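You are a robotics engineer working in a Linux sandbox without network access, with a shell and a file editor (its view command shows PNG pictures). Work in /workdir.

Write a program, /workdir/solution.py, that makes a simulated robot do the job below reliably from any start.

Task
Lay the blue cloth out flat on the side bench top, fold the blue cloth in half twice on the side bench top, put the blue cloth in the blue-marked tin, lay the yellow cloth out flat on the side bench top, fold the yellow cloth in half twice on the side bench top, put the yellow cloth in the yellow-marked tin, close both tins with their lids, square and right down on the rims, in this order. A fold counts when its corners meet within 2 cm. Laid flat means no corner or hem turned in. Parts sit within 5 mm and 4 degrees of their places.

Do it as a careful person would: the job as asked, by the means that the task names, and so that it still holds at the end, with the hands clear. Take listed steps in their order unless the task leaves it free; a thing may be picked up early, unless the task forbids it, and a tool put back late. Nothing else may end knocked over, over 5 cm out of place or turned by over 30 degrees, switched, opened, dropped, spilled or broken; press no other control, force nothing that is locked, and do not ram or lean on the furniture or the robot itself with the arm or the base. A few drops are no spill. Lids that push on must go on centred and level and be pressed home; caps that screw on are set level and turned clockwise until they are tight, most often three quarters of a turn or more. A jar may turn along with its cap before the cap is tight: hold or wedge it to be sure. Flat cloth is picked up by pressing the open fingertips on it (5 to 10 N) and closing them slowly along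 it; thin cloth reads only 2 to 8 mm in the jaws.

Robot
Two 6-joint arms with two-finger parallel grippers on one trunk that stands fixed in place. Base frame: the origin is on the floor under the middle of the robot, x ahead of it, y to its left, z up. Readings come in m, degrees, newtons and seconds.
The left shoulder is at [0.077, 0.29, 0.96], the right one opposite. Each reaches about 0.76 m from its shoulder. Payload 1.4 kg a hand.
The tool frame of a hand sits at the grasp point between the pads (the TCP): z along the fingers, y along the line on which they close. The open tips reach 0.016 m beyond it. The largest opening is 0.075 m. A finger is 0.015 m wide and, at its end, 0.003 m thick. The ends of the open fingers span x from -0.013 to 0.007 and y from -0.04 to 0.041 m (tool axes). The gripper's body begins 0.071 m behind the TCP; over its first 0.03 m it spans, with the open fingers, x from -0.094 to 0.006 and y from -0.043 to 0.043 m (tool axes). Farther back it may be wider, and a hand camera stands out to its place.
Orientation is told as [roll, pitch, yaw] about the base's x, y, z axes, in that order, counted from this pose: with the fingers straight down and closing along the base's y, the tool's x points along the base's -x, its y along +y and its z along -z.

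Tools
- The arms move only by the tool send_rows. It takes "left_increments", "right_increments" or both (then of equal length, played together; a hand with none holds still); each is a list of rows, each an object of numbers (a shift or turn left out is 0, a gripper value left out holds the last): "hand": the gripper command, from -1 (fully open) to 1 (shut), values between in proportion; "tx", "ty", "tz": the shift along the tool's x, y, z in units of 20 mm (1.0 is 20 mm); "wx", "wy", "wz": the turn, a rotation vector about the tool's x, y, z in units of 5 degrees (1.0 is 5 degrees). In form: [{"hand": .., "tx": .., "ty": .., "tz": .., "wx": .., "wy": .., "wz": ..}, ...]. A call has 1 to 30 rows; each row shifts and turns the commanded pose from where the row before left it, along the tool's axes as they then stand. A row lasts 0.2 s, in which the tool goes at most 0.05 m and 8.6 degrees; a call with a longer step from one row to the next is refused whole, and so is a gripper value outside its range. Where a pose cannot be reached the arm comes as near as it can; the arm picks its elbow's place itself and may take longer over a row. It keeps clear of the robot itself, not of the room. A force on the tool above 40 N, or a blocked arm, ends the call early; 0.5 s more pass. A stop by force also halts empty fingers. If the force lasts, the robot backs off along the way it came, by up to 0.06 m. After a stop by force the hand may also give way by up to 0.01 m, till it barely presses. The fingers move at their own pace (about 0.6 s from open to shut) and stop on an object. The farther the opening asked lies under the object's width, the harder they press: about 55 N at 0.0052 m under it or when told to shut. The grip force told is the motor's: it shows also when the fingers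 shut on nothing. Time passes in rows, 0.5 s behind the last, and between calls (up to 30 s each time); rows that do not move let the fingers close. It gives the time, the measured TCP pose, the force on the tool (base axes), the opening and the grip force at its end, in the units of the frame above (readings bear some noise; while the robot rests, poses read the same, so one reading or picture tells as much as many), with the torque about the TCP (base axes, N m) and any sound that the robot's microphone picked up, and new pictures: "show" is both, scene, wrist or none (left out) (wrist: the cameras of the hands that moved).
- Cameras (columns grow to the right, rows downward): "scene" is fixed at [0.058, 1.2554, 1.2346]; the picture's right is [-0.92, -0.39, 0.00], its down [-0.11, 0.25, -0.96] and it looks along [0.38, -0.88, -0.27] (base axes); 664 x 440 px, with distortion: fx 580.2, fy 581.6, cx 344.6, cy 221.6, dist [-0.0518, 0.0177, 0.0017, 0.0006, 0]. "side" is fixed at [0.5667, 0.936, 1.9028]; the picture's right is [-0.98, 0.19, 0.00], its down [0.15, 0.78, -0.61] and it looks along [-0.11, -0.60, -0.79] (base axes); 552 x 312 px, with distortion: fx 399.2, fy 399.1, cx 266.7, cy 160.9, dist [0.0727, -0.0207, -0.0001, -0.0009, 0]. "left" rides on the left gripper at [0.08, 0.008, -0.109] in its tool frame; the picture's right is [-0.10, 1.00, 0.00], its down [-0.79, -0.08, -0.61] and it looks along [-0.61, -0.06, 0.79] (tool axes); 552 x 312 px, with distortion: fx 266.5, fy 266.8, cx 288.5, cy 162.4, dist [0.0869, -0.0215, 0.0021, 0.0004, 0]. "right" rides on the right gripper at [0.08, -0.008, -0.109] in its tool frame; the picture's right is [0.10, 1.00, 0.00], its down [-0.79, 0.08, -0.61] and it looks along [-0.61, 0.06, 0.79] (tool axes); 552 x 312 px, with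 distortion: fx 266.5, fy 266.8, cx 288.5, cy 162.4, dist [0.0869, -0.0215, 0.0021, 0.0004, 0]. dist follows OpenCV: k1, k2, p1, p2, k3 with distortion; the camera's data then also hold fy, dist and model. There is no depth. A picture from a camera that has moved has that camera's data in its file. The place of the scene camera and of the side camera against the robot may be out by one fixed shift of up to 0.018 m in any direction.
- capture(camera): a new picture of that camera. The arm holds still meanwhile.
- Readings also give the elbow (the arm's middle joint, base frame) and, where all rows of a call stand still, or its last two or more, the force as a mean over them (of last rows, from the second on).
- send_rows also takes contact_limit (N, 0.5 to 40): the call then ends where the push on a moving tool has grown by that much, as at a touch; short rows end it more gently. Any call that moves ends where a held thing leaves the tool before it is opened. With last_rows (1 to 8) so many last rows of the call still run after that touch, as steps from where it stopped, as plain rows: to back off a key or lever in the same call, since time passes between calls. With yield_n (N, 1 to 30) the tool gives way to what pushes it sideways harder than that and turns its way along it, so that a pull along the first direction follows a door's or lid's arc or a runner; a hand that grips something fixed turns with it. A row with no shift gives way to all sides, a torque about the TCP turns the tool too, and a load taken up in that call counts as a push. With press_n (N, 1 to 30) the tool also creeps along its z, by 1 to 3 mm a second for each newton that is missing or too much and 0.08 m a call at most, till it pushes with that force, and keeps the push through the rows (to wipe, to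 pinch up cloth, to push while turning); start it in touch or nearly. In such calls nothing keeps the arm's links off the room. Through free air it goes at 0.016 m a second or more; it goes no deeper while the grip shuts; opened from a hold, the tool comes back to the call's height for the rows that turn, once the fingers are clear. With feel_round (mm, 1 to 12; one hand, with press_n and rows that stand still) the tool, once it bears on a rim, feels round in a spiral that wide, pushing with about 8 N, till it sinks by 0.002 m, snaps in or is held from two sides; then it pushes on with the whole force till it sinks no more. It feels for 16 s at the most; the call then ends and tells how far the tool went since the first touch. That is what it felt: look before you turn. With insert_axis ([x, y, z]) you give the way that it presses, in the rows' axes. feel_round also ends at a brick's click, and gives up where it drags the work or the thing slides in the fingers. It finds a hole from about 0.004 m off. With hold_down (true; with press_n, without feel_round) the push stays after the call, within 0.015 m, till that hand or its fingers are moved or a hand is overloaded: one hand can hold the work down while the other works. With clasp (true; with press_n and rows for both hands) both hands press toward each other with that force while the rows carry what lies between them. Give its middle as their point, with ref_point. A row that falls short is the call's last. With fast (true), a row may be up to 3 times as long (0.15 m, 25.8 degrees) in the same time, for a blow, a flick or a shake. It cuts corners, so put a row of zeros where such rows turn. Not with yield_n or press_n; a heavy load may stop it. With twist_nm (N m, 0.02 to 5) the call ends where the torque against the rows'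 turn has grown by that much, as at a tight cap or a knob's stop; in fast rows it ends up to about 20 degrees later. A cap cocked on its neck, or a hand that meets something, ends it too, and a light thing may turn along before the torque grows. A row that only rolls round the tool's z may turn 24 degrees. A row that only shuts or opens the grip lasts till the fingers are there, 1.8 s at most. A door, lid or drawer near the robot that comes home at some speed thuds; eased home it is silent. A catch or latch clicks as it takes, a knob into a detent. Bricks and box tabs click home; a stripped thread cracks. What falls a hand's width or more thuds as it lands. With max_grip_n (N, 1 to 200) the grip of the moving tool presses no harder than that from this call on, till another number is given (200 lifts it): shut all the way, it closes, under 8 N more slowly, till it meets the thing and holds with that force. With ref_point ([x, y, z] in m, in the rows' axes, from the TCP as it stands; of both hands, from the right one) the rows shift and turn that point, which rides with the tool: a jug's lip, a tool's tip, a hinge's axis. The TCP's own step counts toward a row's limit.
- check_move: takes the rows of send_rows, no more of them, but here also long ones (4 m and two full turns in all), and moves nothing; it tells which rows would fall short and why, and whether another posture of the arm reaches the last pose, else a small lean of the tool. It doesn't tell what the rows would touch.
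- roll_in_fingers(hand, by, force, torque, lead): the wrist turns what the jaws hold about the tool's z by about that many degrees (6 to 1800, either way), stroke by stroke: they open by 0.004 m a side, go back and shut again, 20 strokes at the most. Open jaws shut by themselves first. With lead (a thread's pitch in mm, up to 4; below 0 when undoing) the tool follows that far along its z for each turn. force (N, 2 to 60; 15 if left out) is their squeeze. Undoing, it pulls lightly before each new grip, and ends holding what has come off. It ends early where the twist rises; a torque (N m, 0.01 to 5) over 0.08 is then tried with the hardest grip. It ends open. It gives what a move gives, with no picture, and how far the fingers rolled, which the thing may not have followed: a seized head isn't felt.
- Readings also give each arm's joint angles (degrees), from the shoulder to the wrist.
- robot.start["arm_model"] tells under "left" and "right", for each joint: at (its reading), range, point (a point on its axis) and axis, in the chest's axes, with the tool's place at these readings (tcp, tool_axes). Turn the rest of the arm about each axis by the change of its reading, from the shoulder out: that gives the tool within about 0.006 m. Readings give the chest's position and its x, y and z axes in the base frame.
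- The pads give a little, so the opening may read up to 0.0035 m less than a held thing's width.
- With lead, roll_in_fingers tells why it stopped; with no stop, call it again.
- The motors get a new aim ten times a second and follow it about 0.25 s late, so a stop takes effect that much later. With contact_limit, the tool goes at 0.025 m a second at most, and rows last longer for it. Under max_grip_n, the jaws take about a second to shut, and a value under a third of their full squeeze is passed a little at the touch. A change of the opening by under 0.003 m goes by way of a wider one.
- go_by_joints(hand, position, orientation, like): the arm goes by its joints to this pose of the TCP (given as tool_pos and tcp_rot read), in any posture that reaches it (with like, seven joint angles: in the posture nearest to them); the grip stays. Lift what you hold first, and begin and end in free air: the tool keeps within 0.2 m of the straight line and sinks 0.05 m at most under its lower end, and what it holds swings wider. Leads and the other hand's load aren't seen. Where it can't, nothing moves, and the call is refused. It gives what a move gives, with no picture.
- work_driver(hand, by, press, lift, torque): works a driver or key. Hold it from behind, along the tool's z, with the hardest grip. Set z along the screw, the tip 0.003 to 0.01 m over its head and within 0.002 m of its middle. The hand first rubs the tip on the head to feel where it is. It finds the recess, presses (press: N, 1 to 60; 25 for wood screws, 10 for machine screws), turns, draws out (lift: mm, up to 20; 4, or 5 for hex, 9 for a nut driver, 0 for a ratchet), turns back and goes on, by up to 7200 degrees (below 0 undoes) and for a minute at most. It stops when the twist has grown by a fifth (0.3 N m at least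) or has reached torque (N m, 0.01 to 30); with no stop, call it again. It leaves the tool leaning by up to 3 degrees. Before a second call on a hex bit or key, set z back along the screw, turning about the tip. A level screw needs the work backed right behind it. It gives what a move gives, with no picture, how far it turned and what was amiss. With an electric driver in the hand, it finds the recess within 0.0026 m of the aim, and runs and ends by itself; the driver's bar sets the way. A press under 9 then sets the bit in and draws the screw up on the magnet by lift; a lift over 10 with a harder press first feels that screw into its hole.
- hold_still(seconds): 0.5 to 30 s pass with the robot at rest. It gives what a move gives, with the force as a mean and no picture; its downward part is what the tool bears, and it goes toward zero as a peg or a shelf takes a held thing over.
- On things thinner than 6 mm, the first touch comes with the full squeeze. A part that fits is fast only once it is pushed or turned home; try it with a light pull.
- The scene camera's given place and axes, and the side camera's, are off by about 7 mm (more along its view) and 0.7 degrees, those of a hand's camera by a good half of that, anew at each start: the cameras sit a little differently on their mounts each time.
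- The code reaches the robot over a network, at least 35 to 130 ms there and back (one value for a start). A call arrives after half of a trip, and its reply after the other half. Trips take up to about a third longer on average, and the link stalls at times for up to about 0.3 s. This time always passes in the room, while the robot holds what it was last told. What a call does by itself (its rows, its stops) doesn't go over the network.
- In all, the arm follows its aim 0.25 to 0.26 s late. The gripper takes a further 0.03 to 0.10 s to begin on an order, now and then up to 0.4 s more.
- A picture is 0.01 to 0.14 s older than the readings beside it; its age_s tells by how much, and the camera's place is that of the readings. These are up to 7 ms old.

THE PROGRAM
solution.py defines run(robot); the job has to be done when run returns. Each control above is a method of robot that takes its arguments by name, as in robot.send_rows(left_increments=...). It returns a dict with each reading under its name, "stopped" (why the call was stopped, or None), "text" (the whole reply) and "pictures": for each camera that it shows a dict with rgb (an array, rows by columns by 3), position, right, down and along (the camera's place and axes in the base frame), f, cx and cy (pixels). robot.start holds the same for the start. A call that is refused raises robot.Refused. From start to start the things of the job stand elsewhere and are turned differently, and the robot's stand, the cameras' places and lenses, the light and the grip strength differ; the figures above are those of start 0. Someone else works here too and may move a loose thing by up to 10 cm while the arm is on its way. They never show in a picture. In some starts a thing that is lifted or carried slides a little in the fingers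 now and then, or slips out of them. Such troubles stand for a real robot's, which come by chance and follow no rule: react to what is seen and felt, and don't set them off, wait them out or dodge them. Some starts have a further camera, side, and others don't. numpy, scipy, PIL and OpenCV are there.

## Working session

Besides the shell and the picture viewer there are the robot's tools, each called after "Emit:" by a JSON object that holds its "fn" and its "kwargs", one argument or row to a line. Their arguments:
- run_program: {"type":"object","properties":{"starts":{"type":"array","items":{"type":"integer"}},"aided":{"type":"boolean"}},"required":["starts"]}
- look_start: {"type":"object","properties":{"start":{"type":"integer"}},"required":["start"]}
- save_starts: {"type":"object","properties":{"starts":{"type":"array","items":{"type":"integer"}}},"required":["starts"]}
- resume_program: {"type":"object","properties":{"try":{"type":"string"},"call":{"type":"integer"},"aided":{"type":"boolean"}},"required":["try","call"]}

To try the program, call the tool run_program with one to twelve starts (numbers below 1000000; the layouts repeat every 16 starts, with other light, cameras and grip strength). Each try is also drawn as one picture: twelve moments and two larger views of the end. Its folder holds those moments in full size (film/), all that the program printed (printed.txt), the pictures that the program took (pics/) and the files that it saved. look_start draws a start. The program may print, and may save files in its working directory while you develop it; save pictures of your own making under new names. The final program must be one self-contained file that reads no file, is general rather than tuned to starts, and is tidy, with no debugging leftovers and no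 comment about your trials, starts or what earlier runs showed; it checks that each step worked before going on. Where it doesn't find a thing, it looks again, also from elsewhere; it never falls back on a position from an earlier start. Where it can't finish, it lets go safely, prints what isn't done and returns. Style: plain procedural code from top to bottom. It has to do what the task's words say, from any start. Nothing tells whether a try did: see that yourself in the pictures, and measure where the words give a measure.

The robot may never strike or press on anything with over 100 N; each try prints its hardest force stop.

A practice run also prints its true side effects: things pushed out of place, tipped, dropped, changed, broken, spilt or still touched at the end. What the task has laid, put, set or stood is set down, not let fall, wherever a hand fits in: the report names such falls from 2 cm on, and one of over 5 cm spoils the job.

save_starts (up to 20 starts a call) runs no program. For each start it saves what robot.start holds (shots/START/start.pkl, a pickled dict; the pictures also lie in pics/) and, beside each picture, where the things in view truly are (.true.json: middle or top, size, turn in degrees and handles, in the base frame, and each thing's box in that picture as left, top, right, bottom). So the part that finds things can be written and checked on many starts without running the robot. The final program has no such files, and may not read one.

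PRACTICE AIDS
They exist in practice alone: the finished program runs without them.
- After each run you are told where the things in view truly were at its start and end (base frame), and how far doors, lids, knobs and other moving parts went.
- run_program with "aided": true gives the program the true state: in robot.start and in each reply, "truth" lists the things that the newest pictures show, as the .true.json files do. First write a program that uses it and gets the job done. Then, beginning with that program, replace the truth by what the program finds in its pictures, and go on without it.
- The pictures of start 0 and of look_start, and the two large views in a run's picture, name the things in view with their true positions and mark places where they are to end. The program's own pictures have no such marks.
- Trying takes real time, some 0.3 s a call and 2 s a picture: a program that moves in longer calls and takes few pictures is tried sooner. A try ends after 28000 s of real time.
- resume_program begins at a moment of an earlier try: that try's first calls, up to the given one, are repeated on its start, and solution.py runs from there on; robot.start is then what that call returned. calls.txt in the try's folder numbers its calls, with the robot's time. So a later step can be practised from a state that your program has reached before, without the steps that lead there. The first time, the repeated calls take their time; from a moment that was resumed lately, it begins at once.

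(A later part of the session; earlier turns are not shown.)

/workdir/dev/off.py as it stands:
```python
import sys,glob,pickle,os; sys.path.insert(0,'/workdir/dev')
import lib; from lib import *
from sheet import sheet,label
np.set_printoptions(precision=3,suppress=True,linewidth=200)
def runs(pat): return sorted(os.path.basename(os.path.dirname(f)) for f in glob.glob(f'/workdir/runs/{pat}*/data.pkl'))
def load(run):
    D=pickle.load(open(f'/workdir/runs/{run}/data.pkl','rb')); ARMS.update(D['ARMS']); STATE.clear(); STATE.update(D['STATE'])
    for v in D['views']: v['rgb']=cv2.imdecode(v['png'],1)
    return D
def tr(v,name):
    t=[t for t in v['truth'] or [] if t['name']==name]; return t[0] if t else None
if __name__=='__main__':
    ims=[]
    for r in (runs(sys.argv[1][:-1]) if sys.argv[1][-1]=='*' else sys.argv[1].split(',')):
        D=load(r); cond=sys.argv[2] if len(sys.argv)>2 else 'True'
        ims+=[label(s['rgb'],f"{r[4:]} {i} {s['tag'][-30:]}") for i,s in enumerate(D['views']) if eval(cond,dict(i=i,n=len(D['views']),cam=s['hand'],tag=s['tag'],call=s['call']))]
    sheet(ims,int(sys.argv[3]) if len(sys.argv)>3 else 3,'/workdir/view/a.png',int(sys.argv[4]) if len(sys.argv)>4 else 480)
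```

```bash
cd /workdir; cat dev/p2_vision.py; cat dev/ortho.py; cat dev/L
```

```text
# ---------------------------------------------------------------- cameras

def mount(hand):
    """A hand camera's nominal place and axes (right, down, along) in its tool frame."""
    s = SIDE[hand]
    axes = np.array([[-0.0975 * s, -0.7871, -0.609], [0.9952, -0.0771 * s, -0.0597 * s], [0.0, -0.612, 0.7909]])
    return np.array([0.0801, 0.0079 * s, -0.1094]), Rotation.from_matrix(axes).as_matrix()


def lens_pose(hand, pose):
    """The calibrated camera's place and axes when the tool is at pose."""
    place, axes = mount(hand)
    return pose[0] + pose[1] @ (place + ARMS[hand]["lens_shift"]), pose[1] @ turn(ARMS[hand]["lens_turn"]) @ axes


def place_view(view):
    view["tool"] = true_pose(view["hand"], view["joints"], view["going"])
    view["place"], view["axes"] = lens_pose(view["hand"], view["tool"])


def look(hand):
    """A new picture of a hand's camera, with its calibrated pose."""
    view = dict(STATE["robot"].capture(camera=hand)["pictures"][hand])
    place, axes = mount(hand)
    rotation = Rotation.from_matrix(np.array([view["right"], view["down"], view["along"]]).T @ axes.T).as_matrix()
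    view.update(hand=hand, going=ARMS[hand]["going"], gap=STATE["reply"][hand + "_finger_gap"],
                joints=solve(hand, (view["position"] - rotation @ place, rotation)),
                fy=view.get("fy", view["f"]), dist=np.array(view.get("dist", np.zeros(5)), float))
    place_view(view)
    return view


def project(view, points):
    """Pixels (column, row) of points in the base frame."""
    local = (np.asarray(points) - view["place"]) @ view["axes"]
    depth = np.maximum(local[..., 2], 1e-3)
    x, y = local[..., 0] / depth, local[..., 1] / depth
    k1, k2, p1, p2, k3 = view["dist"]
    r = np.minimum(x * x + y * y, 2.5)
    gain = 1 + r * (k1 + r * (k2 + r * k3))
    cross = np.clip(x * y, -2, 2)
    return np.stack([view["f"] * (x * gain + 2 * p1 * cross + p2 * (r + 2 * np.minimum(x * x, 2.5))) + view["cx"],
                     view["fy"] * (y * gain + p1 * (r + 2 * np.minimum(y * y, 2.5)) + 2 * p2 * cross) + view["cy"]], -1)


def rays(view, pixels):
    """Directions of pixels in the camera's own axes."""
    matrix = np.array([[view["f"], 0, view["cx"]], [0, view["fy"], view["cy"]], [0, 0, 1]])
    flat = cv2.undistortPoints(np.asarray(pixels, float).reshape(-1, 1, 2), matrix, view["dist"]).reshape(-1, 2)
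    return np.c_[flat, np.ones(len(flat))]


def on_level(view, pixels, height=0.0):
    """x and y at which the pixels' rays meet the level at this height over the bench."""
    ways = rays(view, pixels) @ view["axes"].T
    reach = (STATE["bench_z"] + height - view["place"][2]) / np.minimum(ways[:, 2], -0.05)
    return view["place"][:2] + ways[:, :2] * reach[:, None]


def sample(view, image, points):
    """The image's values at an array of points (rows, columns, 3); zero outside the picture."""
    pixels = np.clip(project(view, points), -1e4, 1e4).astype(np.float32)
    return cv2.remap(image.astype(np.float32, copy=False), pixels[..., 0], pixels[..., 1], cv2.INTER_LINEAR)


def grid(middle, half, step, height=0.0):
    """Points of a level square, x down the rows and y along the columns."""
    ticks = np.arange(-half, half, step)
    return np.stack(np.broadcast_arrays(middle[0] + ticks[:, None], middle[1] + ticks, STATE["bench_z"] + height), -1)


def box(size):
    return np.ones((size, size), np.uint8)


def closed(mask, size):
    return cv2.morphologyEx(mask.astype(np.uint8), cv2.MORPH_CLOSE, box(size)) > 0


def opened(mask, size):
    return cv2.morphologyEx(mask.astype(np.uint8), cv2.MORPH_OPEN, box(size)) > 0


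def shrunk(mask, size):
    return cv2.erode(mask.astype(np.uint8), box(size)) > 0


def grown(mask, size):
    return cv2.dilate(mask.astype(np.uint8), box(size)) > 0


def blobs(mask, smallest):
    """Masks of the connected patches of at least that many pixels, the largest first."""
    count, labels, stats, _ = cv2.connectedComponentsWithStats(mask.astype(np.uint8))
    order = sorted(range(1, count), key=lambda k: -stats[k, cv2.CC_STAT_AREA])
    return [labels == k for k in order if stats[k, cv2.CC_STAT_AREA] >= smallest]


def tint(view, name):
    """Mask of the blue, yellow or wood-coloured pixels, by colour ratios."""
    red, green, blue = np.moveaxis(np.log(cv2.GaussianBlur(view["rgb"].astype(np.float32), (0, 0), 0.8) + 4), 2, 0)
    if name == "blue":
        return blue - red > 0.45
    if name == "yellow":
        return (green - blue > 0.85) & (red - green < 0.5)
    return (red - blue > 0.3) & (green - blue < 0.7) & (red - green > 0.1)


def viewing_pose(hand, target, reach, rotation, row=-0.33):
    """The pose with this rotation whose camera sees the target from reach away, over the fingertips."""
    place, axes = lens_pose(hand, (np.zeros(3), rotation))
    return target - reach * unit(axes @ [0, row, 1]) - place, rotation


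# ---------------------------------------------------------------- calibration

TIPS = np.array([[0.005, -0.0395, 0.014], [0.005, 0.0395, 0.014]])  # of the open fingers, tool frame
PATCH, PATCH_STEP = 10, 0.0015
DOUBT = np.r_[np.array([1, 1, 1, 2, 2, 3]) * DEG, [0.006] * 3, [0.005] * 3, [0.4 * DEG] * 3]


def find_lettering(view, colour):
    """The pixel in the middle of the black word on a tin's label, or None."""
    points = grid(on_level(view, [view["cx"], view["cy"] / 2])[0], 0.45, 0.002)
    bright = sample(view, view["rgb"].max(2), points)
    label = shrunk(closed(sample(view, tint(view, colour), points) > 0.5, 17), 3)
    ink = (bright < 0.65 * cv2.morphologyEx(bright, cv2.MORPH_CLOSE, box(9))) & label
    for word in blobs(closed(ink, 7), 200):
        (column, row), sides, _ = cv2.minAreaRect(cv2.findNonZero(word.astype(np.uint8)))
        short, long = np.sort(sides) * 0.002
        if 0.058 < long < 0.088 and 0.02 < short < 0.04 and label[grown(word, 7)].mean() > 0.97:
            return project(view, points[0, 0] + [row * 0.002, column * 0.002, 0])
    return None


def find_fingertips(hand, views):
    """Note the mask of the open fingers, which stay dark in all views; return the rays of their tips."""
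    lightest = np.percentile([view["rgb"][..., 0] / view["rgb"][..., 0].mean() for view in views], 75, axis=0)
    lightest = cv2.GaussianBlur(lightest.astype(np.float32), (0, 0), 0.7)
    view, tips, mask = views[0], [], np.zeros(lightest.shape, bool)
    for tip in TIPS:
        column, row = project(view, view["tool"][0] + view["tool"][1] @ tip).astype(int)
        near = lightest[row - 40:row + 60, column - 45:column + 45]
        level = (np.percentile(near, 4) + np.percentile(near, 70)) / 2
        rows, columns = np.nonzero(blobs(near < level, 1)[0])
        top = rows < rows.min() + 3
        tips.append([column - 45 + columns[top].mean(), row - 40 + rows[top].mean() - 1.5])
        mask |= lightest < level
    ARMS[hand]["fingers"] = np.any([part for part in blobs(mask, 500) if part[-1].any()], axis=0)
    ARMS[hand]["lens"] = {key: view[key] for key in ("f", "fy", "cx", "cy", "dist")}
    return rays(view, tips)


def match_patches(views, middle, search):
    """Sightings (view, mark, ray, weight) of patches of wood grain and of the labels, and the marks' heights."""
    points = grid(middle, 0.4, PATCH_STEP)
    maps, usable, on_label = [], [], 0
    for view in views:
        grey = sample(view, cv2.GaussianBlur(np.log(view["rgb"].mean(2) + 5), (0, 0), 0.7), points)
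        maps.append(grey - cv2.GaussianBlur(grey, (0, 0), 3))
        wood = shrunk(closed(sample(view, tint(view, "wood"), points) > 0.5, 7), 2 * PATCH + 9)
        label = shrunk(closed(sample(view, tint(view, "blue") | tint(view, "yellow"), points) > 0.5, 21), 2 * PATCH + 3)
        off_tins = np.min([np.abs(points[..., :2] - tin).max(2) for tin in STATE["tins"].values()], axis=0)
        on_label = off_tins < 0.05
        steep = np.linalg.norm(points - view["place"], axis=2) < 2 * (view["place"][2] - STATE["bench_z"])
        usable.append(steep & ((wood & (off_tins > 0.135)) | (label & on_label)))
    maps, usable = np.array(maps), np.array(usable)
    mean = ((maps * usable).sum(0) / np.maximum(usable.sum(0), 3)).astype(np.float32)
    edge = PATCH + search + 1
    shared = np.pad((usable.sum(0) >= 3)[edge:-edge, edge:-edge], edge).astype(np.uint8)
    marks = cv2.goodFeaturesToTrack(np.clip(mean, -0.08, 0.08), 160, 0.001, 16, mask=shared, blockSize=7)
    sightings, heights = [], []
    for column, row in [] if marks is None else marks[:, 0].astype(int):
        seen = np.nonzero(usable[:, row, column])[0]
        ranges = np.array([np.linalg.norm(views[k]["place"] - points[row, column]) for k in seen])
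        areas = maps[seen, row - edge + 1:row + edge, column - edge + 1:column + edge]
        pattern = np.average(areas[:, search:-search, search:-search], 0, ranges ** -6).astype(np.float32)
        for k, area, reach in zip(seen, areas, ranges):
            score = cv2.matchTemplate(area, pattern, cv2.TM_CCOEFF_NORMED)
            _, best, _, (j, i) = cv2.minMaxLoc(score)
            if best < 0.6 or min(i, j) == 0 or max(i, j) == 2 * search:
                continue
            n = score[i - 1:i + 2, j - 1:j + 2].astype(float)
            mixed = (n[0, 2] + n[2, 0] - n[0, 0] - n[2, 2]) / 4
            peak = np.array([[2 * best - n[0, 1] - n[2, 1], mixed], [mixed, 2 * best - n[1, 0] - n[1, 2]]])
            weak, strong = np.linalg.eigvalsh(peak)
            if weak > 1e-3:
                off = np.linalg.solve(peak, [n[2, 1] - n[0, 1], n[1, 2] - n[1, 0]]) / 2 + [i - search, j - search]
                pixel = project(views[k], points[row, column] + np.r_[off * PATCH_STEP, 0])
                sightings.append((k, len(heights), rays(views[k], pixel)[0], peak / strong / max(reach, 0.25) / 0.004))
        heights.append(0.003 * on_label[row, column])
    return sightings, heights


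def adjust(views, tips, sightings, heights):
    """Fit both arms' errors and the bench's height so that all views agree; return the typical misfit."""
    which, mark, ray, weight = (np.array(column) for column in zip(*sightings))
    heights, squared = np.array(heights), weight @ weight
    drop = np.array([view["place"][2] - STATE["bench_z"] for view in views])[which]
    names = ("offset", "shift", "lens_shift", "lens_turn")

    def misfit(values):
        STATE["bench_z"] = values[-1] / 100
        out = [values[:-1]]
        for hand, errors in zip(HANDS, values[:-1].reshape(2, -1) * DOUBT):
            ARMS[hand].update(zip(names, np.split(errors, [6, 9, 12])))
            place, axes = lens_pose(hand, (np.zeros(3), np.eye(3)))
            local = (TIPS - place) @ axes
            out.append((local / local[:, 2:] - tips[hand])[:, :2].ravel() / 0.0015)
        for view in views:
            place_view(view)
        place = np.array([view["place"] for view in views])[which]
        way = np.einsum("nij,nj->ni", np.array([view["axes"] for view in views])[which], ray)
        fall = place[:, 2] - STATE["bench_z"] - heights[mark]
        spot = place[:, :2] - way[:, :2] * (fall / way[:, 2])[:, None]
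        total, pull = np.tile(np.eye(2) * 1e-6, (len(heights), 1, 1)), np.zeros((len(heights), 2))
        np.add.at(total, mark, squared)
        np.add.at(pull, mark, np.einsum("nij,nj->ni", squared, spot))
        agreed = np.linalg.solve(total, pull[..., None])[..., 0]
        off = (np.einsum("nij,nj->ni", weight, spot - agreed[mark]) * (drop / fall)[:, None]).ravel()
        return np.concatenate(out + [off / (1 + (off / 0.7) ** 2) ** 0.25])

    first = np.concatenate([np.concatenate([ARMS[hand][name] for name in names]) / DOUBT for hand in HANDS])
    best = least_squares(misfit, np.r_[first, STATE["bench_z"] * 100], max_nfev=15).x
    return np.median(np.linalg.norm(misfit(best)[-2 * len(which):].reshape(-1, 2), axis=1))


def calibration_poses(hand, targets, count, rng):
    """Poses that see the targets with joints as different as can be, in an order that is short to travel."""
    poses = []
    for _ in range(6000):
        target = above(targets[rng.integers(len(targets))] + rng.uniform(-0.04, 0.04, 2), 0)
        rotation = attitude(rng.uniform(-np.pi, np.pi), rng.uniform(0, 45 * DEG), rng.uniform(-np.pi, np.pi))
        pose = viewing_pose(hand, target, rng.uniform(0.24, 0.42), rotation)
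        if 0.1 < pose[0][2] - STATE["bench_z"] and unit(target - lens_pose(hand, pose)[0])[2] < -0.6 \
                and leeway(hand, pose) > 5 * DEG and clearance({hand: pose}) > 0.06:
            centres, radii = balls(hand, pose)
            if (centres[:, 0] + radii).max() < targets[:, 0].max() + 0.2 \
                    and (centres[:, 2] - radii).min() > STATE["bench_z"] + 0.08:
                poses.append(pose)
        if len(poses) == 120:
            break
    joints = np.array([solve(hand, pose) for pose in poses]) * [1.5, 1.5, 1, 1, 2, 0.6]
    chosen = [0]
    while len(chosen) < count:
        chosen.append(int(np.linalg.norm(joints[:, None] - joints[chosen], axis=2).min(1).argmax()))
    return [poses[k] for k in sorted(chosen, key=lambda k: joints[k, 5])]


def note_labels(views):
    """Put each tin where the views saw its label's word; return those sightings."""
    sightings = []
    for mark, colour in enumerate(COLOURS):
        spots = []
        for k, view in enumerate(views):
            pixel = find_lettering(view, colour)
            if pixel is not None:
                spots.append(on_level(view, pixel)[0])
                sightings.append((k, mark, rays(view, pixel)[0], np.eye(2) / 0.002))
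        if spots:
            STATE["tins"][colour] = np.median(spots, axis=0)
    return sightings


def calibrate():
    """Look at the bench from many postures and work out the errors of joints and cameras."""
    rng = np.random.default_rng(0)
    views = []
    for yaw, out in ((0, 0.24), (-35, 0.24), (-15, 0.32), (-55, 0.3), (30, 0.26)):
        travel({hand: within_reach(hand, (ARMS[hand]["base"] + np.r_[toward(SIDE[hand] * yaw * DEG / 2) * out, 0.02],
                                          attitude(SIDE[hand] * yaw * DEG))) for hand in HANDS}, rest=2)
        views += [look(hand) for hand in HANDS]
        note_labels(views[-2:])
        if len(STATE["tins"]) == 2 and len(views) >= 4:
            break
    if len(STATE["tins"]) < 2:
        return False
    for _ in range(3):
        tins = np.mean(list(STATE["tins"].values()), axis=0)
        for hand in HANDS:
            park([OTHER[hand]])
            targets = tins + ([[0, 0.06], [-0.03, 0.2], [0, 0.32]] if hand == "left" else [[0, 0], [0.05, 0.05], [-0.03, 0.2]])
            for pose in calibration_poses(hand, targets, 13, rng):
                travel({hand: pose}, rest=3)
                views.append(look(hand))
        tips = {hand: find_fingertips(hand, [view for view in views if view["hand"] == hand]) for hand in HANDS}
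        if fit_views(views, tips):
            STATE["survey"] = views
            return True
        views = []
    return False


def fit_views(views, tips):
    """Calibrate roughly on the labels, then finely on the wood grain."""
    for _ in range(2):
        sightings = note_labels(views)
        if len(sightings) < 10:
            return False
        adjust(views, tips, sightings, [0.003, 0.003])
    for search in (6, 4, 3):
        note_labels(views)
        sightings, heights = match_patches(views, np.mean(list(STATE["tins"].values()), axis=0) + [0, 0.2], search)
        if len(sightings) < 100:
            return False
        misfit = adjust(views, tips, sightings, heights)
    note_labels(views)
    print(f"calibrated on {len(sightings)} sightings, misfit {misfit:.2f}, bench top at {STATE['bench_z']:.3f}")
    return misfit < 0.8

from off import *
def mine(P):
    P=np.array(P,float); R,t=STATE['fix']; return P[...,:2]@R.T+t
def surveys(D):
    S=[s for s in D['shapes'] if s[3]=='survey_cloth']
    return [s for s,n in zip(S,S[1:]+[None]) if n is None or n[0][0]!=s[0][0]]
def ortho(D,s,half=0.15,px=300):
    V=[D['views'][i] for i in s[0]]; col=s[1][0]; sh=cloth_shape(V,*s[1],**s[2])
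    if sh is None: return np.zeros((px,px,3),np.uint8),None,V
    mid=(sh['outline'].min(0)+sh['outline'].max(0))/2; half=min(half,np.ptp(sh['outline'],axis=0).max()/2+0.02); step=2*half/px; P=grid(mid,half,step,0.002)
    W=[];I=[]
    for v in V:
        way=v['place']-P; w=sample(v,np.pad(~grown(ARMS[v['hand']]['fingers'],9)[2:-2,2:-2],2),P)*(way[...,2]*.25**3/(way*way).sum(2)**2)**6
        im=sample(v,v['rgb'],P); im*=170/np.median(v['rgb'][tint(v,col)].max(1)) if tint(v,col).any() else 1
        W.append(w[...,None]); I.append(im)
    im=np.clip((np.array(I)*W).sum(0)/(np.sum(W,0)+1e-20),0,255).astype(np.uint8)[:px,:px].copy()
    t=[tr(v,col+' cloth') for v in V]; t=[x for x in t if x]
    if t and 'fix' in STATE:
        for c in mine(t[-1]['own_corners']):
            r,cc=(c-P[0,0,:2])/step; cv2.circle(im,(int(cc),int(r)),2,(255,0,0),-1)
    return np.ascontiguousarray(im[::-1,::-1]),sh,V
if __name__=='__main__':
    ims=[]; cols=int(sys.argv[3]); px=int(sys.argv[4])
    for r in (runs(sys.argv[1][:-1]) if sys.argv[1][-1]=='*' else [sys.argv[1][:3]+'_start'+x for x in sys.argv[1][4:].split(',')]):
        D=load(r); S=surveys(D)
        for i,s in enumerate(S):
            if eval(sys.argv[2],dict(i=i,n=len(S),call=D['views'][s[0][-1]]['call'],tag=D['views'][s[0][-1]]['tag'],col=s[1][0])):
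                im,sh,V=ortho(D,s,px=px); ims.append(label(im,f"{r[9:]} #{i} [{V[-1]['call']}]"))
    sheet(ims,cols,'/workdir/view/a.png',px)
#!/bin/bash
# L runprefix [grep -E pattern] [width]
P="$1*"; [ -d /workdir/runs/$1 ] && P=$1; for d in /workdir/runs/$P; do echo "== $(basename $d)"; grep -v "MARK\|>>" $d/log.txt | grep -E "${2:-.}" | sed 's/ [0-9]*s [0-9]*r\]/]/g; s/np.float64//g; s/\. / /g; s/  */ /g; s/; the commanded pose.*//' | cut -c1-${3:-160}; done
```

```bash
cd /workdir; dev/L 056 "state|flat\?|cut short|plan|fold|stow|smoothed" 150 | awk '{ if ($0 ~ /smoothed/) {printf "   sm%s/%s", $3, $4} else print $0}' | cut -c1-190
```

```text
== 056_start0
[79] state open 0.29 top 41 sides [ 62 71 79 124.] diag [150 60.] z [ 3 1 12 1.]
[79] plan: way -1 cost 12.0 yaws [42 44.]
[123] state open 0.32 top 35 sides [ 61 74 74 134.] diag [147 72.] z [ 2 1 18 1.]
[123] plan: way -1 cost 8.6 yaws [42 22.]
[173] state open 0.56 top 42 sides [238 141 77 159.] diag [167 226.] z [ 2 1 22 1.]
[173] plan: way 1 cost 2.2 yaws [-44 -3.]
[209] state open 0.84 top 29 sides [238 187 208 235.] diag [326 283.] z [10 1 1 1.]
[209] flat? area 0.88 hem 0.79 [212 193 231 225.] [ 9 1 18 0.] [-0.1 -0.2 -0.2 3 ]
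   sm0/0   sm1/0   sm2/0   sm3/0[243] state open 0.97 top 13 sides [242 233 240 242.] diag [348 329.] z [4 1 1 1.]
[243] flat? area 1.02 hem 0.97 [232 230 237 239.] [7 2 1 0.] [1.2 2.8 2.7 2.9]
[268] fold1 pairs 5 [323,196,5]+[-3,1,4] 14 [334,-52,1]+[0,14,1] top 16 0.5
[298] fold2 all 21 at [322,193] [[2,-4,21],[4,4,18],[-3,0,4],[-3,-1,1]] top 39 0.26
[318] move cut short: stopped in row 21 (right hand): the held thing left the tool
[334] stowed all 24 at [331,-172] [[0,-13,25],[11,1,25],[-6,7,13],[-6,5,10]] top 28 0.26
== 056_start1
[82] state open 0.31 top 47 sides [ 70 84 97 135.] diag [174 77.] z [ 1 1 30 1.]
[82] plan: way -1 cost 6.3 yaws [37 35.]
[120] state open 0.72 top 35 sides [232 132 192 239.] diag [310 225.] z [1 1 1 1.]
[120] plan: way -1 cost 1.2 yaws [ 42 -39.]
[125] move cut short: stopped in row 22 (left hand): the held thing left the tool
[163] move cut short: stopped in row 23 (right hand): the held thing left the tool
[164] move cut short: stopped in row 4 (right hand): the held thing left the tool
[187] state open 0.94 top 8 sides [242 239 223 235.] diag [331 332.] z [ 1 1 -26 3.]
[187] flat? area 1.01 hem 0.95 [237 204 232 235.] [15 9 1 5.] [1.9 2.4 2.4 2.9]
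   sm0/1   sm1/1[211] state open 0.89 top 8 sides [244 237 205 240.] diag [320 330.] z [ 1 1 -46 -4.]
[211] flat? area 0.97 hem 0.77 [237 199 232 238.] [3 9 1 2.] [-0.4 2.2 2.2 2.5]
   sm0/0[230] state open 0.79 top 8 sides [208 237 188 237.] diag [302 312.] z [ 1 1 -75 -41.]
[230] plan: way 1 cost 4.7 yaws [-39 11.]
[242] move cut short: out of reach
[250] move cut short: out of reach
[251] move cut short: out of reach
[255] move cut short: out of reach
[272] state open 0.7 top 7 sides [177 239 178 230.] diag [295 291.] z [ 3 1 -91 -63.]
[272] plan: way 1 cost 1.0 yaws [-41 43.]
[317] state open 0.94 top 16 sides [230 235 224 242.] diag [337 322.] z [1 1 1 1.]
[317] flat? area 1.01 hem 0.96 [235 220 225 228.] [5 8 8 5.] [2.9 0.9 2.7 2.8]
   sm0/1   sm1/1[339] state open 0.95 top 20 sides [236 232 225 244.] diag [342 320.] z [1 1 1 2.]
[339] flat? area 1.02 hem 0.94 [239 220 226 231.] [ 3 12 7 3.] [ 2.8 -0 2.9 2.9]
   sm0/0   sm1/0[363] state open 0.96 top 11 sides [234 235 235 245.] diag [344 327.] z [1 1 1 1.]
[363] flat? area 1.03 hem 0.98 [239 231 226 232.] [3 5 7 3.] [2.6 2.2 2.9 2.9]
[375] move cut short: stopped in row 23 (right hand): the held thing left the tool
[389] fold1 pairs 2 [323,240,1]+[0,-1,2] 16 [344,-3,1]+[-16,-2,0] top 16 0.5
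[412] move cut short: stopped in row 25 (left hand): the held thing left the tool
[423] fold2 all 22 at [329,238] [[-5,0,1],[13,-8,6],[0,10,10],[-7,-1,4]] top 34 0.27
[459] stowed all 117 at [380,-82] [[-8,-21,5],[-47,-47,5],[9,46,48],[47,22,15]] top 57 0.27
== 056_start2
[79] state open 0.42 top 50 sides [ 93 94 181 205.] diag [270 82.] z [1 1 1 3.]
[79] plan: way -1 cost 1.2 yaws [ 38 -42.]
[118] state open 0.84 top 25 sides [194 225 201 229.] diag [320 280.] z [2 1 1 4.]
[118] flat? area 0.88 hem 0.69 [211 215 217 211.] [5 6 7 5.] [-0.4 2.2 2.8 -0.1]
   sm0/0   sm1/0   sm2/0   sm3/0[154] state open 0.85 top 23 sides [197 238 199 229.] diag [324 287.] z [2 1 1 1.]
[154] flat? area 0.89 hem 0.61 [211 207 231 214.] [ 0 6 9 11.] [-0.6 2.4 2.7 -0.7]
   sm0/1   sm1/1   sm2/1[183] state open 0.84 top 19 sides [190 219 211 234.] diag [310 294.] z [ 1 1 1 -2.]
[183] flat? area 0.90 hem 0.65 [231 220 214 189.] [ 2 1 16 15.] [-0.1 2.5 2.9 -0.8]
[183] plan: way 1 cost 5.0 yaws [-49 51.]
[221] state open 0.89 top 16 sides [218 188 213 243.] diag [312 295.] z [1 1 1 8.]
[221] flat? area 0.95 hem 0.84 [240 201 221 201.] [ 6 29 4 7.] [ 2 -0.5 0.5 2.6]
   sm0/0   sm1/0   sm2/0   sm3/0[257] state open 0.94 top 14 sides [221 215 219 242.] diag [331 302.] z [3 1 1 8.]
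[257] flat? area 1.00 hem 0.93 [238 228 209 219.] [ 6 20 7 8.] [ 2.1 -0.5 2.5 2.9]
   sm1/1   sm2/1   sm3/1[286] state open 0.98 top 8 sides [244 226 223 244.] diag [343 318.] z [5 1 1 4.]
[286] flat? area 1.04 hem 0.93 [241 230 221 239.] [6 8 0 5.] [1.1 1.2 1.9 2.5]
[286] plan: way -1 cost 0.9 yaws [ 39 -48.]
[308] move cut short: stopped in row 4 (right hand): the force on the tool passed its limit at 40 N (the readings are from after the stop)
[337] state open 0.98 top 8 sides [242 227 228 241.] diag [343 319.] z [5 1 3 3.]
[337] flat? area 1.03 hem 0.92 [240 237 225 236.] [3 9 1 1.] [2.4 1.1 2 2.8]
[363] fold1 pairs 8 [324,208,1]+[7,-1,3] 17 [340,-23,7]+[-14,-10,-3] top 15 0.49
[395] fold2 all 27 at [333,211] [[-6,8,1],[8,-14,11],[-1,0,23],[-1,7,4]] top 34 0.26
[430] stowed all 40 at [275,-178] [[-6,14,5],[13,-21,11],[-6,-9,15],[-1,15,8]] top 31 0.27
== 056_start3
[79] state open 0.36 top 49 sides [ 47 99 169 218.] diag [254 86.] z [ 1 1 19 1.]
[79] plan: way -1 cost 1.9 yaws [43 -5.]
[120] state open 0.83 top 20 sides [218 240 159 234.] diag [297 306.] z [1 1 1 1.]
[120] flat? area 0.87 hem 0.73 [229 181 232 214.] [1 4 3 9.] [0 2.8 2.8 1.4]
   sm0/1   sm1/1   sm2/1   sm3/1[156] state open 0.87 top 19 sides [243 242 162 240.] diag [295 328.] z [1 1 1 5.]
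[156] flat? area 0.91 hem 0.75 [238 181 233 241.] [4 7 3 0.] [-0.2 2.5 2.8 2.3]
   sm0/0   sm1/0[180] state open 0.83 top 15 sides [225 237 163 236.] diag [299 308.] z [ 1 1 1 -28.]
[180] flat? area 0.89 hem 0.73 [235 187 229 227.] [2 3 3 6.] [-0.3 2.3 2.4 0.1]
[180] plan: way 1 cost 2.1 yaws [-45 50.]
[233] state open 0.79 top 30 sides [237 165 200 243.] diag [285 306.] z [1 1 1 5.]
[233] plan: way -1 cost 4.4 yaws [38 43.]
[262] move cut short: stopped in row 22 (left hand): the held thing left the tool
[285] state open 0.83 top 24 sides [241 240 206 150.] diag [284 300.] z [ 1 1 14 4.]
[285] flat? area 0.89 hem 0.80 [232 162 219 235.] [ 5 17 7 8.] [ 2.9 -0.1 2.8 3 ]
   sm0/1   sm1/1   sm2/1[316] state open 0.86 top 24 sides [244 242 211 158.] diag [275 320.] z [2 1 5 2.]
[316] flat? area 0.92 hem 0.84 [236 177 215 237.] [ 5 21 2 5.] [ 2.2 -0.2 2.8 3 ]
   sm0/0   sm1/0   sm2/0[345] state open 0.89 top 17 sides [241 236 202 196.] diag [284 330.] z [1 1 4 2.]
[345] flat? area 0.96 hem 0.80 [234 208 217 232.] [ 2 16 2 4.] [ 2.4 -0.1 2.8 2.9]
[345] plan: way -1 cost 0.8 yaws [ 39 -47.]
[389] state open 0.94 top 20 sides [236 233 224 226.] diag [315 335.] z [1 1 1 1.]
[389] flat? area 1.02 hem 0.90 [230 230 231 228.] [5 7 3 6.] [0.8 0 2.8 3 ]
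   sm1/1[406] state open 0.95 top 18 sides [234 235 213 214.] diag [298 334.] z [1 1 0 1.]
[406] flat? area 1.01 hem 0.95 [228 219 225 230.] [ 4 17 3 7.] [ 2.6 -0.7 2.6 3 ]
   sm0/0   sm1/0== 056_start4
[82] state open 0.3 top 45 sides [ 32 78 85 128.] diag [158 53.] z [ 1 1 16 1.]
[82] plan: way -1 cost 11.2 yaws [45 45.]
[138] state open 0.46 top 32 sides [ 53 196 112 183.] diag [226 169.] z [ 1 1 16 28.]
[138] plan: way 1 cost 6.0 yaws [-33 51.]
[146] move cut short: stopped in row 22 (left hand): the held thing left the tool
[161] move cut short: stopped in row 21 (left hand): the held thing left the tool
[162] move cut short: stopped in row 6 (left hand): the held thing left the tool
[198] state open 0.58 top 32 sides [ 70 217 105 188.] diag [230 208.] z [11 1 15 18.]
[198] plan: way 1 cost 7.8 yaws [-47 48.]
[204] move cut short: stopped in row 20 (left hand): the held thing left the tool
[252] state open 0.89 top 18 sides [216 200 185 229.] diag [340 234.] z [17 5 2 1.]
[252] flat? area 0.95 hem 0.80 [227 182 241 229.] [ 8 26 12 11.] [ 2.5 -0.4 1.5 1.5]
   sm1/0   sm2/0   sm3/0[283] state open 0.93 top 18 sides [231 209 192 232.] diag [348 253.] z [8 7 2 1.]
[283] flat? area 0.99 hem 0.79 [227 189 241 240.] [ 5 25 5 10.] [ 1.6 -0.4 2 1.5]
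   sm0/1   sm1/1   sm3/1[312] state open 0.94 top 11 sides [231 204 200 233.] diag [348 256.] z [8 8 2 1.]
[312] flat? area 1.01 hem 0.87 [243 187 239 227.] [ 6 28 2 12.] [ 2.8 -0.1 2.2 1.5]
[312] plan: way -1 cost 2.5 yaws [ 41 -50.]
[362] state open 0.94 top 20 sides [228 208 205 226.] diag [346 260.] z [8 8 1 1.]
[362] flat? area 1.02 hem 0.88 [222 195 237 238.] [ 7 30 1 13.] [ 2.7 -0.3 2.6 1.3]
   sm0/0   sm1/0   sm3/0[391] state open 0.97 top 12 sides [227 219 216 225.] diag [344 280.] z [9 2 1 1.]
[391] flat? area 1.02 hem 0.73 [224 224 225 236.] [ 4 15 0 12.] [ 1.5 -0 1.8 0.8]
   sm3/1[408] state open 0.99 top 10 sides [230 226 226 227.] diag [344 297.] z [8 1 1 1.]
[408] flat? area 1.04 hem 0.88 [224 235 222 244.] [ 3 14 1 14.] [ 2.8 -0.1 2.6 1.2]
[408] plan: way 1 cost 3.1 yaws [-45 50.]
[459] state open 0.95 top 16 sides [216 217 212 224.] diag [337 274.] z [2 4 1 1.]
[459] flat? area 0.99 hem 0.94 [219 203 239 226.] [ 6 21 2 14.] [ 2.7 -0.2 2.2 1 ]
   sm0/0   sm1/0   sm3/0== 056_start5
[82] state open 0.32 top 39 sides [ 53 72 130 167.] diag [201 55.] z [ 6 1 10 1.]
[82] plan: way -1 cost 6.9 yaws [47 26.]
[106] move cut short: out of reach
[124] state open 0.35 top 52 sides [ 53 67 170 195.] diag [229 52.] z [12 0 52 2.]
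[124] plan: way -1 cost 8.5 yaws [50 25.]
[137] move cut short: out of reach
[155] state open 0.36 top 45 sides [ 49 67 184 214.] diag [245 57.] z [ 9 0 45 1.]
[155] plan: way -1 cost 4.4 yaws [43 -3.]
[168] move cut short: out of reach
[186] state open 0.37 top 38 sides [ 57 67 189 225.] diag [251 70.] z [ 7 0 38 1.]
[186] plan: way -1 cost 7.7 yaws [46 -3.]
[199] move cut short: out of reach
[217] state open 0.38 top 40 sides [ 58 67 188 227.] diag [250 77.] z [ 6 0 36 1.]
[217] plan: way 1 cost 13.1 yaws [-44 53.]
[258] state open 0.44 top 23 sides [ 61 139 165 241.] diag [271 88.] z [ 4 14 5 1.]
[258] plan: way -1 cost 5.9 yaws [ 39 -51.]
[317] state open 0.51 top 23 sides [147 234 162 208.] diag [329 88.] z [1 7 1 1.]
[317] plan: way -1 cost 3.9 yaws [ 39 -44.]
[331] move cut short: out of reach
[333] move cut short: out of reach
[341] move cut short: out of reach
[343] move cut short: out of reach
[374] state open 0.51 top 21 sides [155 239 160 199.] diag [321 84.] z [1 6 1 1.]
[374] plan: way -1 cost 3.8 yaws [ 43 -44.]
[391] move cut short: out of reach
[393] move cut short: out of reach
[401] move cut short: out of reach
[403] move cut short: out of reach
[412] move cut short: out of reach
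[414] move cut short: out of reach
[433] state open 0.51 top 20 sides [152 234 160 202.] diag [327 82.] z [ 1 1 12 1.]
[433] plan: way 1 cost 7.5 yaws [-44 -5.]
[438] move cut short: stopped in row 21 (left hand): the held thing left the tool
[472] state open 0.51 top 19 sides [148 196 154 200.] diag [308 53.] z [6 1 8 1.]
[472] plan: way 1 cost 7.6 yaws [-28 8.]
[483] move cut short: stopped in row 4 (left hand): the force on the tool passed its limit at 40 N (the readings are from after the stop)
[502] move cut short: stopped in row 25 (right hand): the held thing left the tool
== 056_start6
[79] state open 0.31 top 45 sides [ 34 76 49 102.] diag [118 68.] z [ 1 1 27 1.]
[79] plan: way -1 cost 7.0 yaws [51 -7.]
[85] move cut short: stopped in row 23 (left hand): the held thing left the tool
[122] state open 0.95 top 24 sides [240 242 215 197.] diag [302 326.] z [ 1 1 24 2.]
[122] flat? area 1.00 hem 0.93 [208 214 232 237.] [26 7 5 6.] [-0.4 2.2 2.3 2.9]
   sm0/0   sm1/0   sm3/0[149] state open 0.85 top 5 sides [202 242 216 235.] diag [328 306.] z [ 1 1 -40 -43.]
[149] flat? area 0.90 hem 0.74 [232 207 237 198.] [9 3 3 1.] [-0.3 2 3 -0.4]
   sm0/1   sm1/1   sm2/1   sm3/1[183] state open 0.78 top 8 sides [183 238 207 237.] diag [320 292.] z [ 1 1 -45 -65.]
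[183] flat? area 0.87 hem 0.68 [240 190 233 183.] [17 2 7 4.] [0.1 2.7 2.7 0.1]
[183] plan: way 1 cost 0.6 yaws [-43 52.]
[211] move cut short: stopped in row 4 (right hand): the arm was blocked (hand on the other arm)
[213] move cut short: stopped in row 4 (right hand): the force on the tool passed its limit at 40 N (the readings are from after the stop)
[220] move cut short: out of reach
[221] move cut short: out of reach
[222] move cut short: out of reach
[223] move cut short: out of reach
[224] move cut short: out of reach
[226] move cut short: out of reach
[242] state open 0.77 top 21 sides [179 226 212 240.] diag [313 292.] z [ 1 1 -40 -56.]
[242] flat? area 0.87 hem 0.78 [234 210 221 171.] [14 0 10 11.] [-0.5 2.6 2.6 1.4]
   sm0/0   sm1/0   sm2/0   sm3/0[278] state open 0.45 top 7 sides [167 242 178 234.] diag [298 289.] z [ 1 1 -136 -133.]
[278] plan: way 1 cost 1.0 yaws [-52 52.]
[306] state open 0.41 top -700 sides [109 186 186 210.] diag [311 86.] z [-729 -729 -728 -725.]
[316] move cut short: out of reach
[322] state open 0.41 top -700 sides [109 186 186 210.] diag [311 86.] z [-729 -729 -728 -725.]
[338] state open 0.41 top -700 sides [109 186 186 210.] diag [311 86.] z [-729 -729 -728 -725.]
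[354] state open 0.41 top -700 sides [109 186 186 210.] diag [311 86.] z [-729 -729 -728 -725.]
== 056_start7
[79] state open 0.3 top 53 sides [ 61 76 115 160.] diag [190 56.] z [1 1 1 1.]
[79] plan: way -1 cost 11.2 yaws [48 11.]
[87] move cut short: stopped in row 14 (left hand): the held thing left the tool
[88] move cut short: stopped in row 12 (left hand): the held thing left the tool
[94] move cut short: out of reach
[98] move cut short: out of reach
[113] state open 0.31 top 49 sides [ 61 78 122 155.] diag [200 46.] z [1 1 1 1.]
[113] plan: way 1 cost 12.1 yaws [-2 45.]
[128] move cut short: stopped in row 23 (right hand): the held thing left the tool
[156] state open 0.45 top 21 sides [215 175 189 212.] diag [310 52.] z [8 1 1 5.]
[156] plan: way -1 cost 8.7 yaws [50 55.]
[161] move cut short: stopped in row 23 (left hand): the held thing left the tool
[195] state open 0.81 top 21 sides [151 173 218 213.] diag [248 278.] z [ 1 1 14 5.]
[195] flat? area 0.87 hem 0.73 [182 209 229 205.] [ 1 1 17 32.] [ 1.3 0.5 0.3 -0.1]
   sm0/1   sm1/1   sm2/1   sm3/1[231] state open 0.86 top 24 sides [152 174 228 240.] diag [244 301.] z [ 1 1 5 10.]
[231] flat? area 0.92 hem 0.87 [162 240 236 207.] [ 9 4 14 31.] [2.7 1.2 1.4 0.2]
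   sm0/0   sm2/0   sm3/0[262] state open 0.89 top 19 sides [175 166 223 236.] diag [252 303.] z [1 1 6 8.]
[262] flat? area 0.96 hem 0.87 [234 240 235 158.] [ 6 1 16 31.] [ 2.3 -0.2 0.4 0.3]
[262] plan: way 1 cost 4.6 yaws [22 54.]
[301] state open 0.91 top 19 sides [238 229 199 230.] diag [338 293.] z [6 1 4 4.]
[301] flat? area 0.96 hem 0.85 [223 230 225 210.] [ 9 13 0 7.] [3 0.1 2.5 1 ]
   sm0/1   sm1/1   sm2/1   sm3/1[335] state open 0.93 top 15 sides [242 225 209 228.] diag [345 291.] z [3 1 4 5.]
[335] flat? area 0.98 hem 0.87 [220 236 227 221.] [7 9 3 7.] [2.8 0.7 2.7 1.2]
   sm0/0   sm2/0   sm3/0[366] state open 0.9 top 16 sides [243 229 199 228.] diag [344 288.] z [3 1 2 5.]
[366] flat? area 0.97 hem 0.94 [226 240 225 212.] [5 7 5 4.] [2.4 1.4 2.7 1 ]
[366] plan: way 1 cost 2.4 yaws [-17 41.]
[373] move cut short: stopped in row 23 (left hand): the held thing left the tool
[385] move cut short: stopped in row 3 (right hand): the force on the tool passed its limit at 40 N (the readings are from after the stop)
[426] state open 0.91 top 16 sides [231 232 211 225.] diag [344 288.] z [2 1 2 3.]
[426] flat? area 0.98 hem 0.89 [227 228 219 223.] [ 7 10 4 8.] [2.8 0.3 2.7 1 ]
   sm1/1   sm2/1   sm3/1
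```

```bash
cd /workdir/dev; python3 ortho.py '056:0,1,2' "i>=1" 6 300
```

```text
(no output)
```

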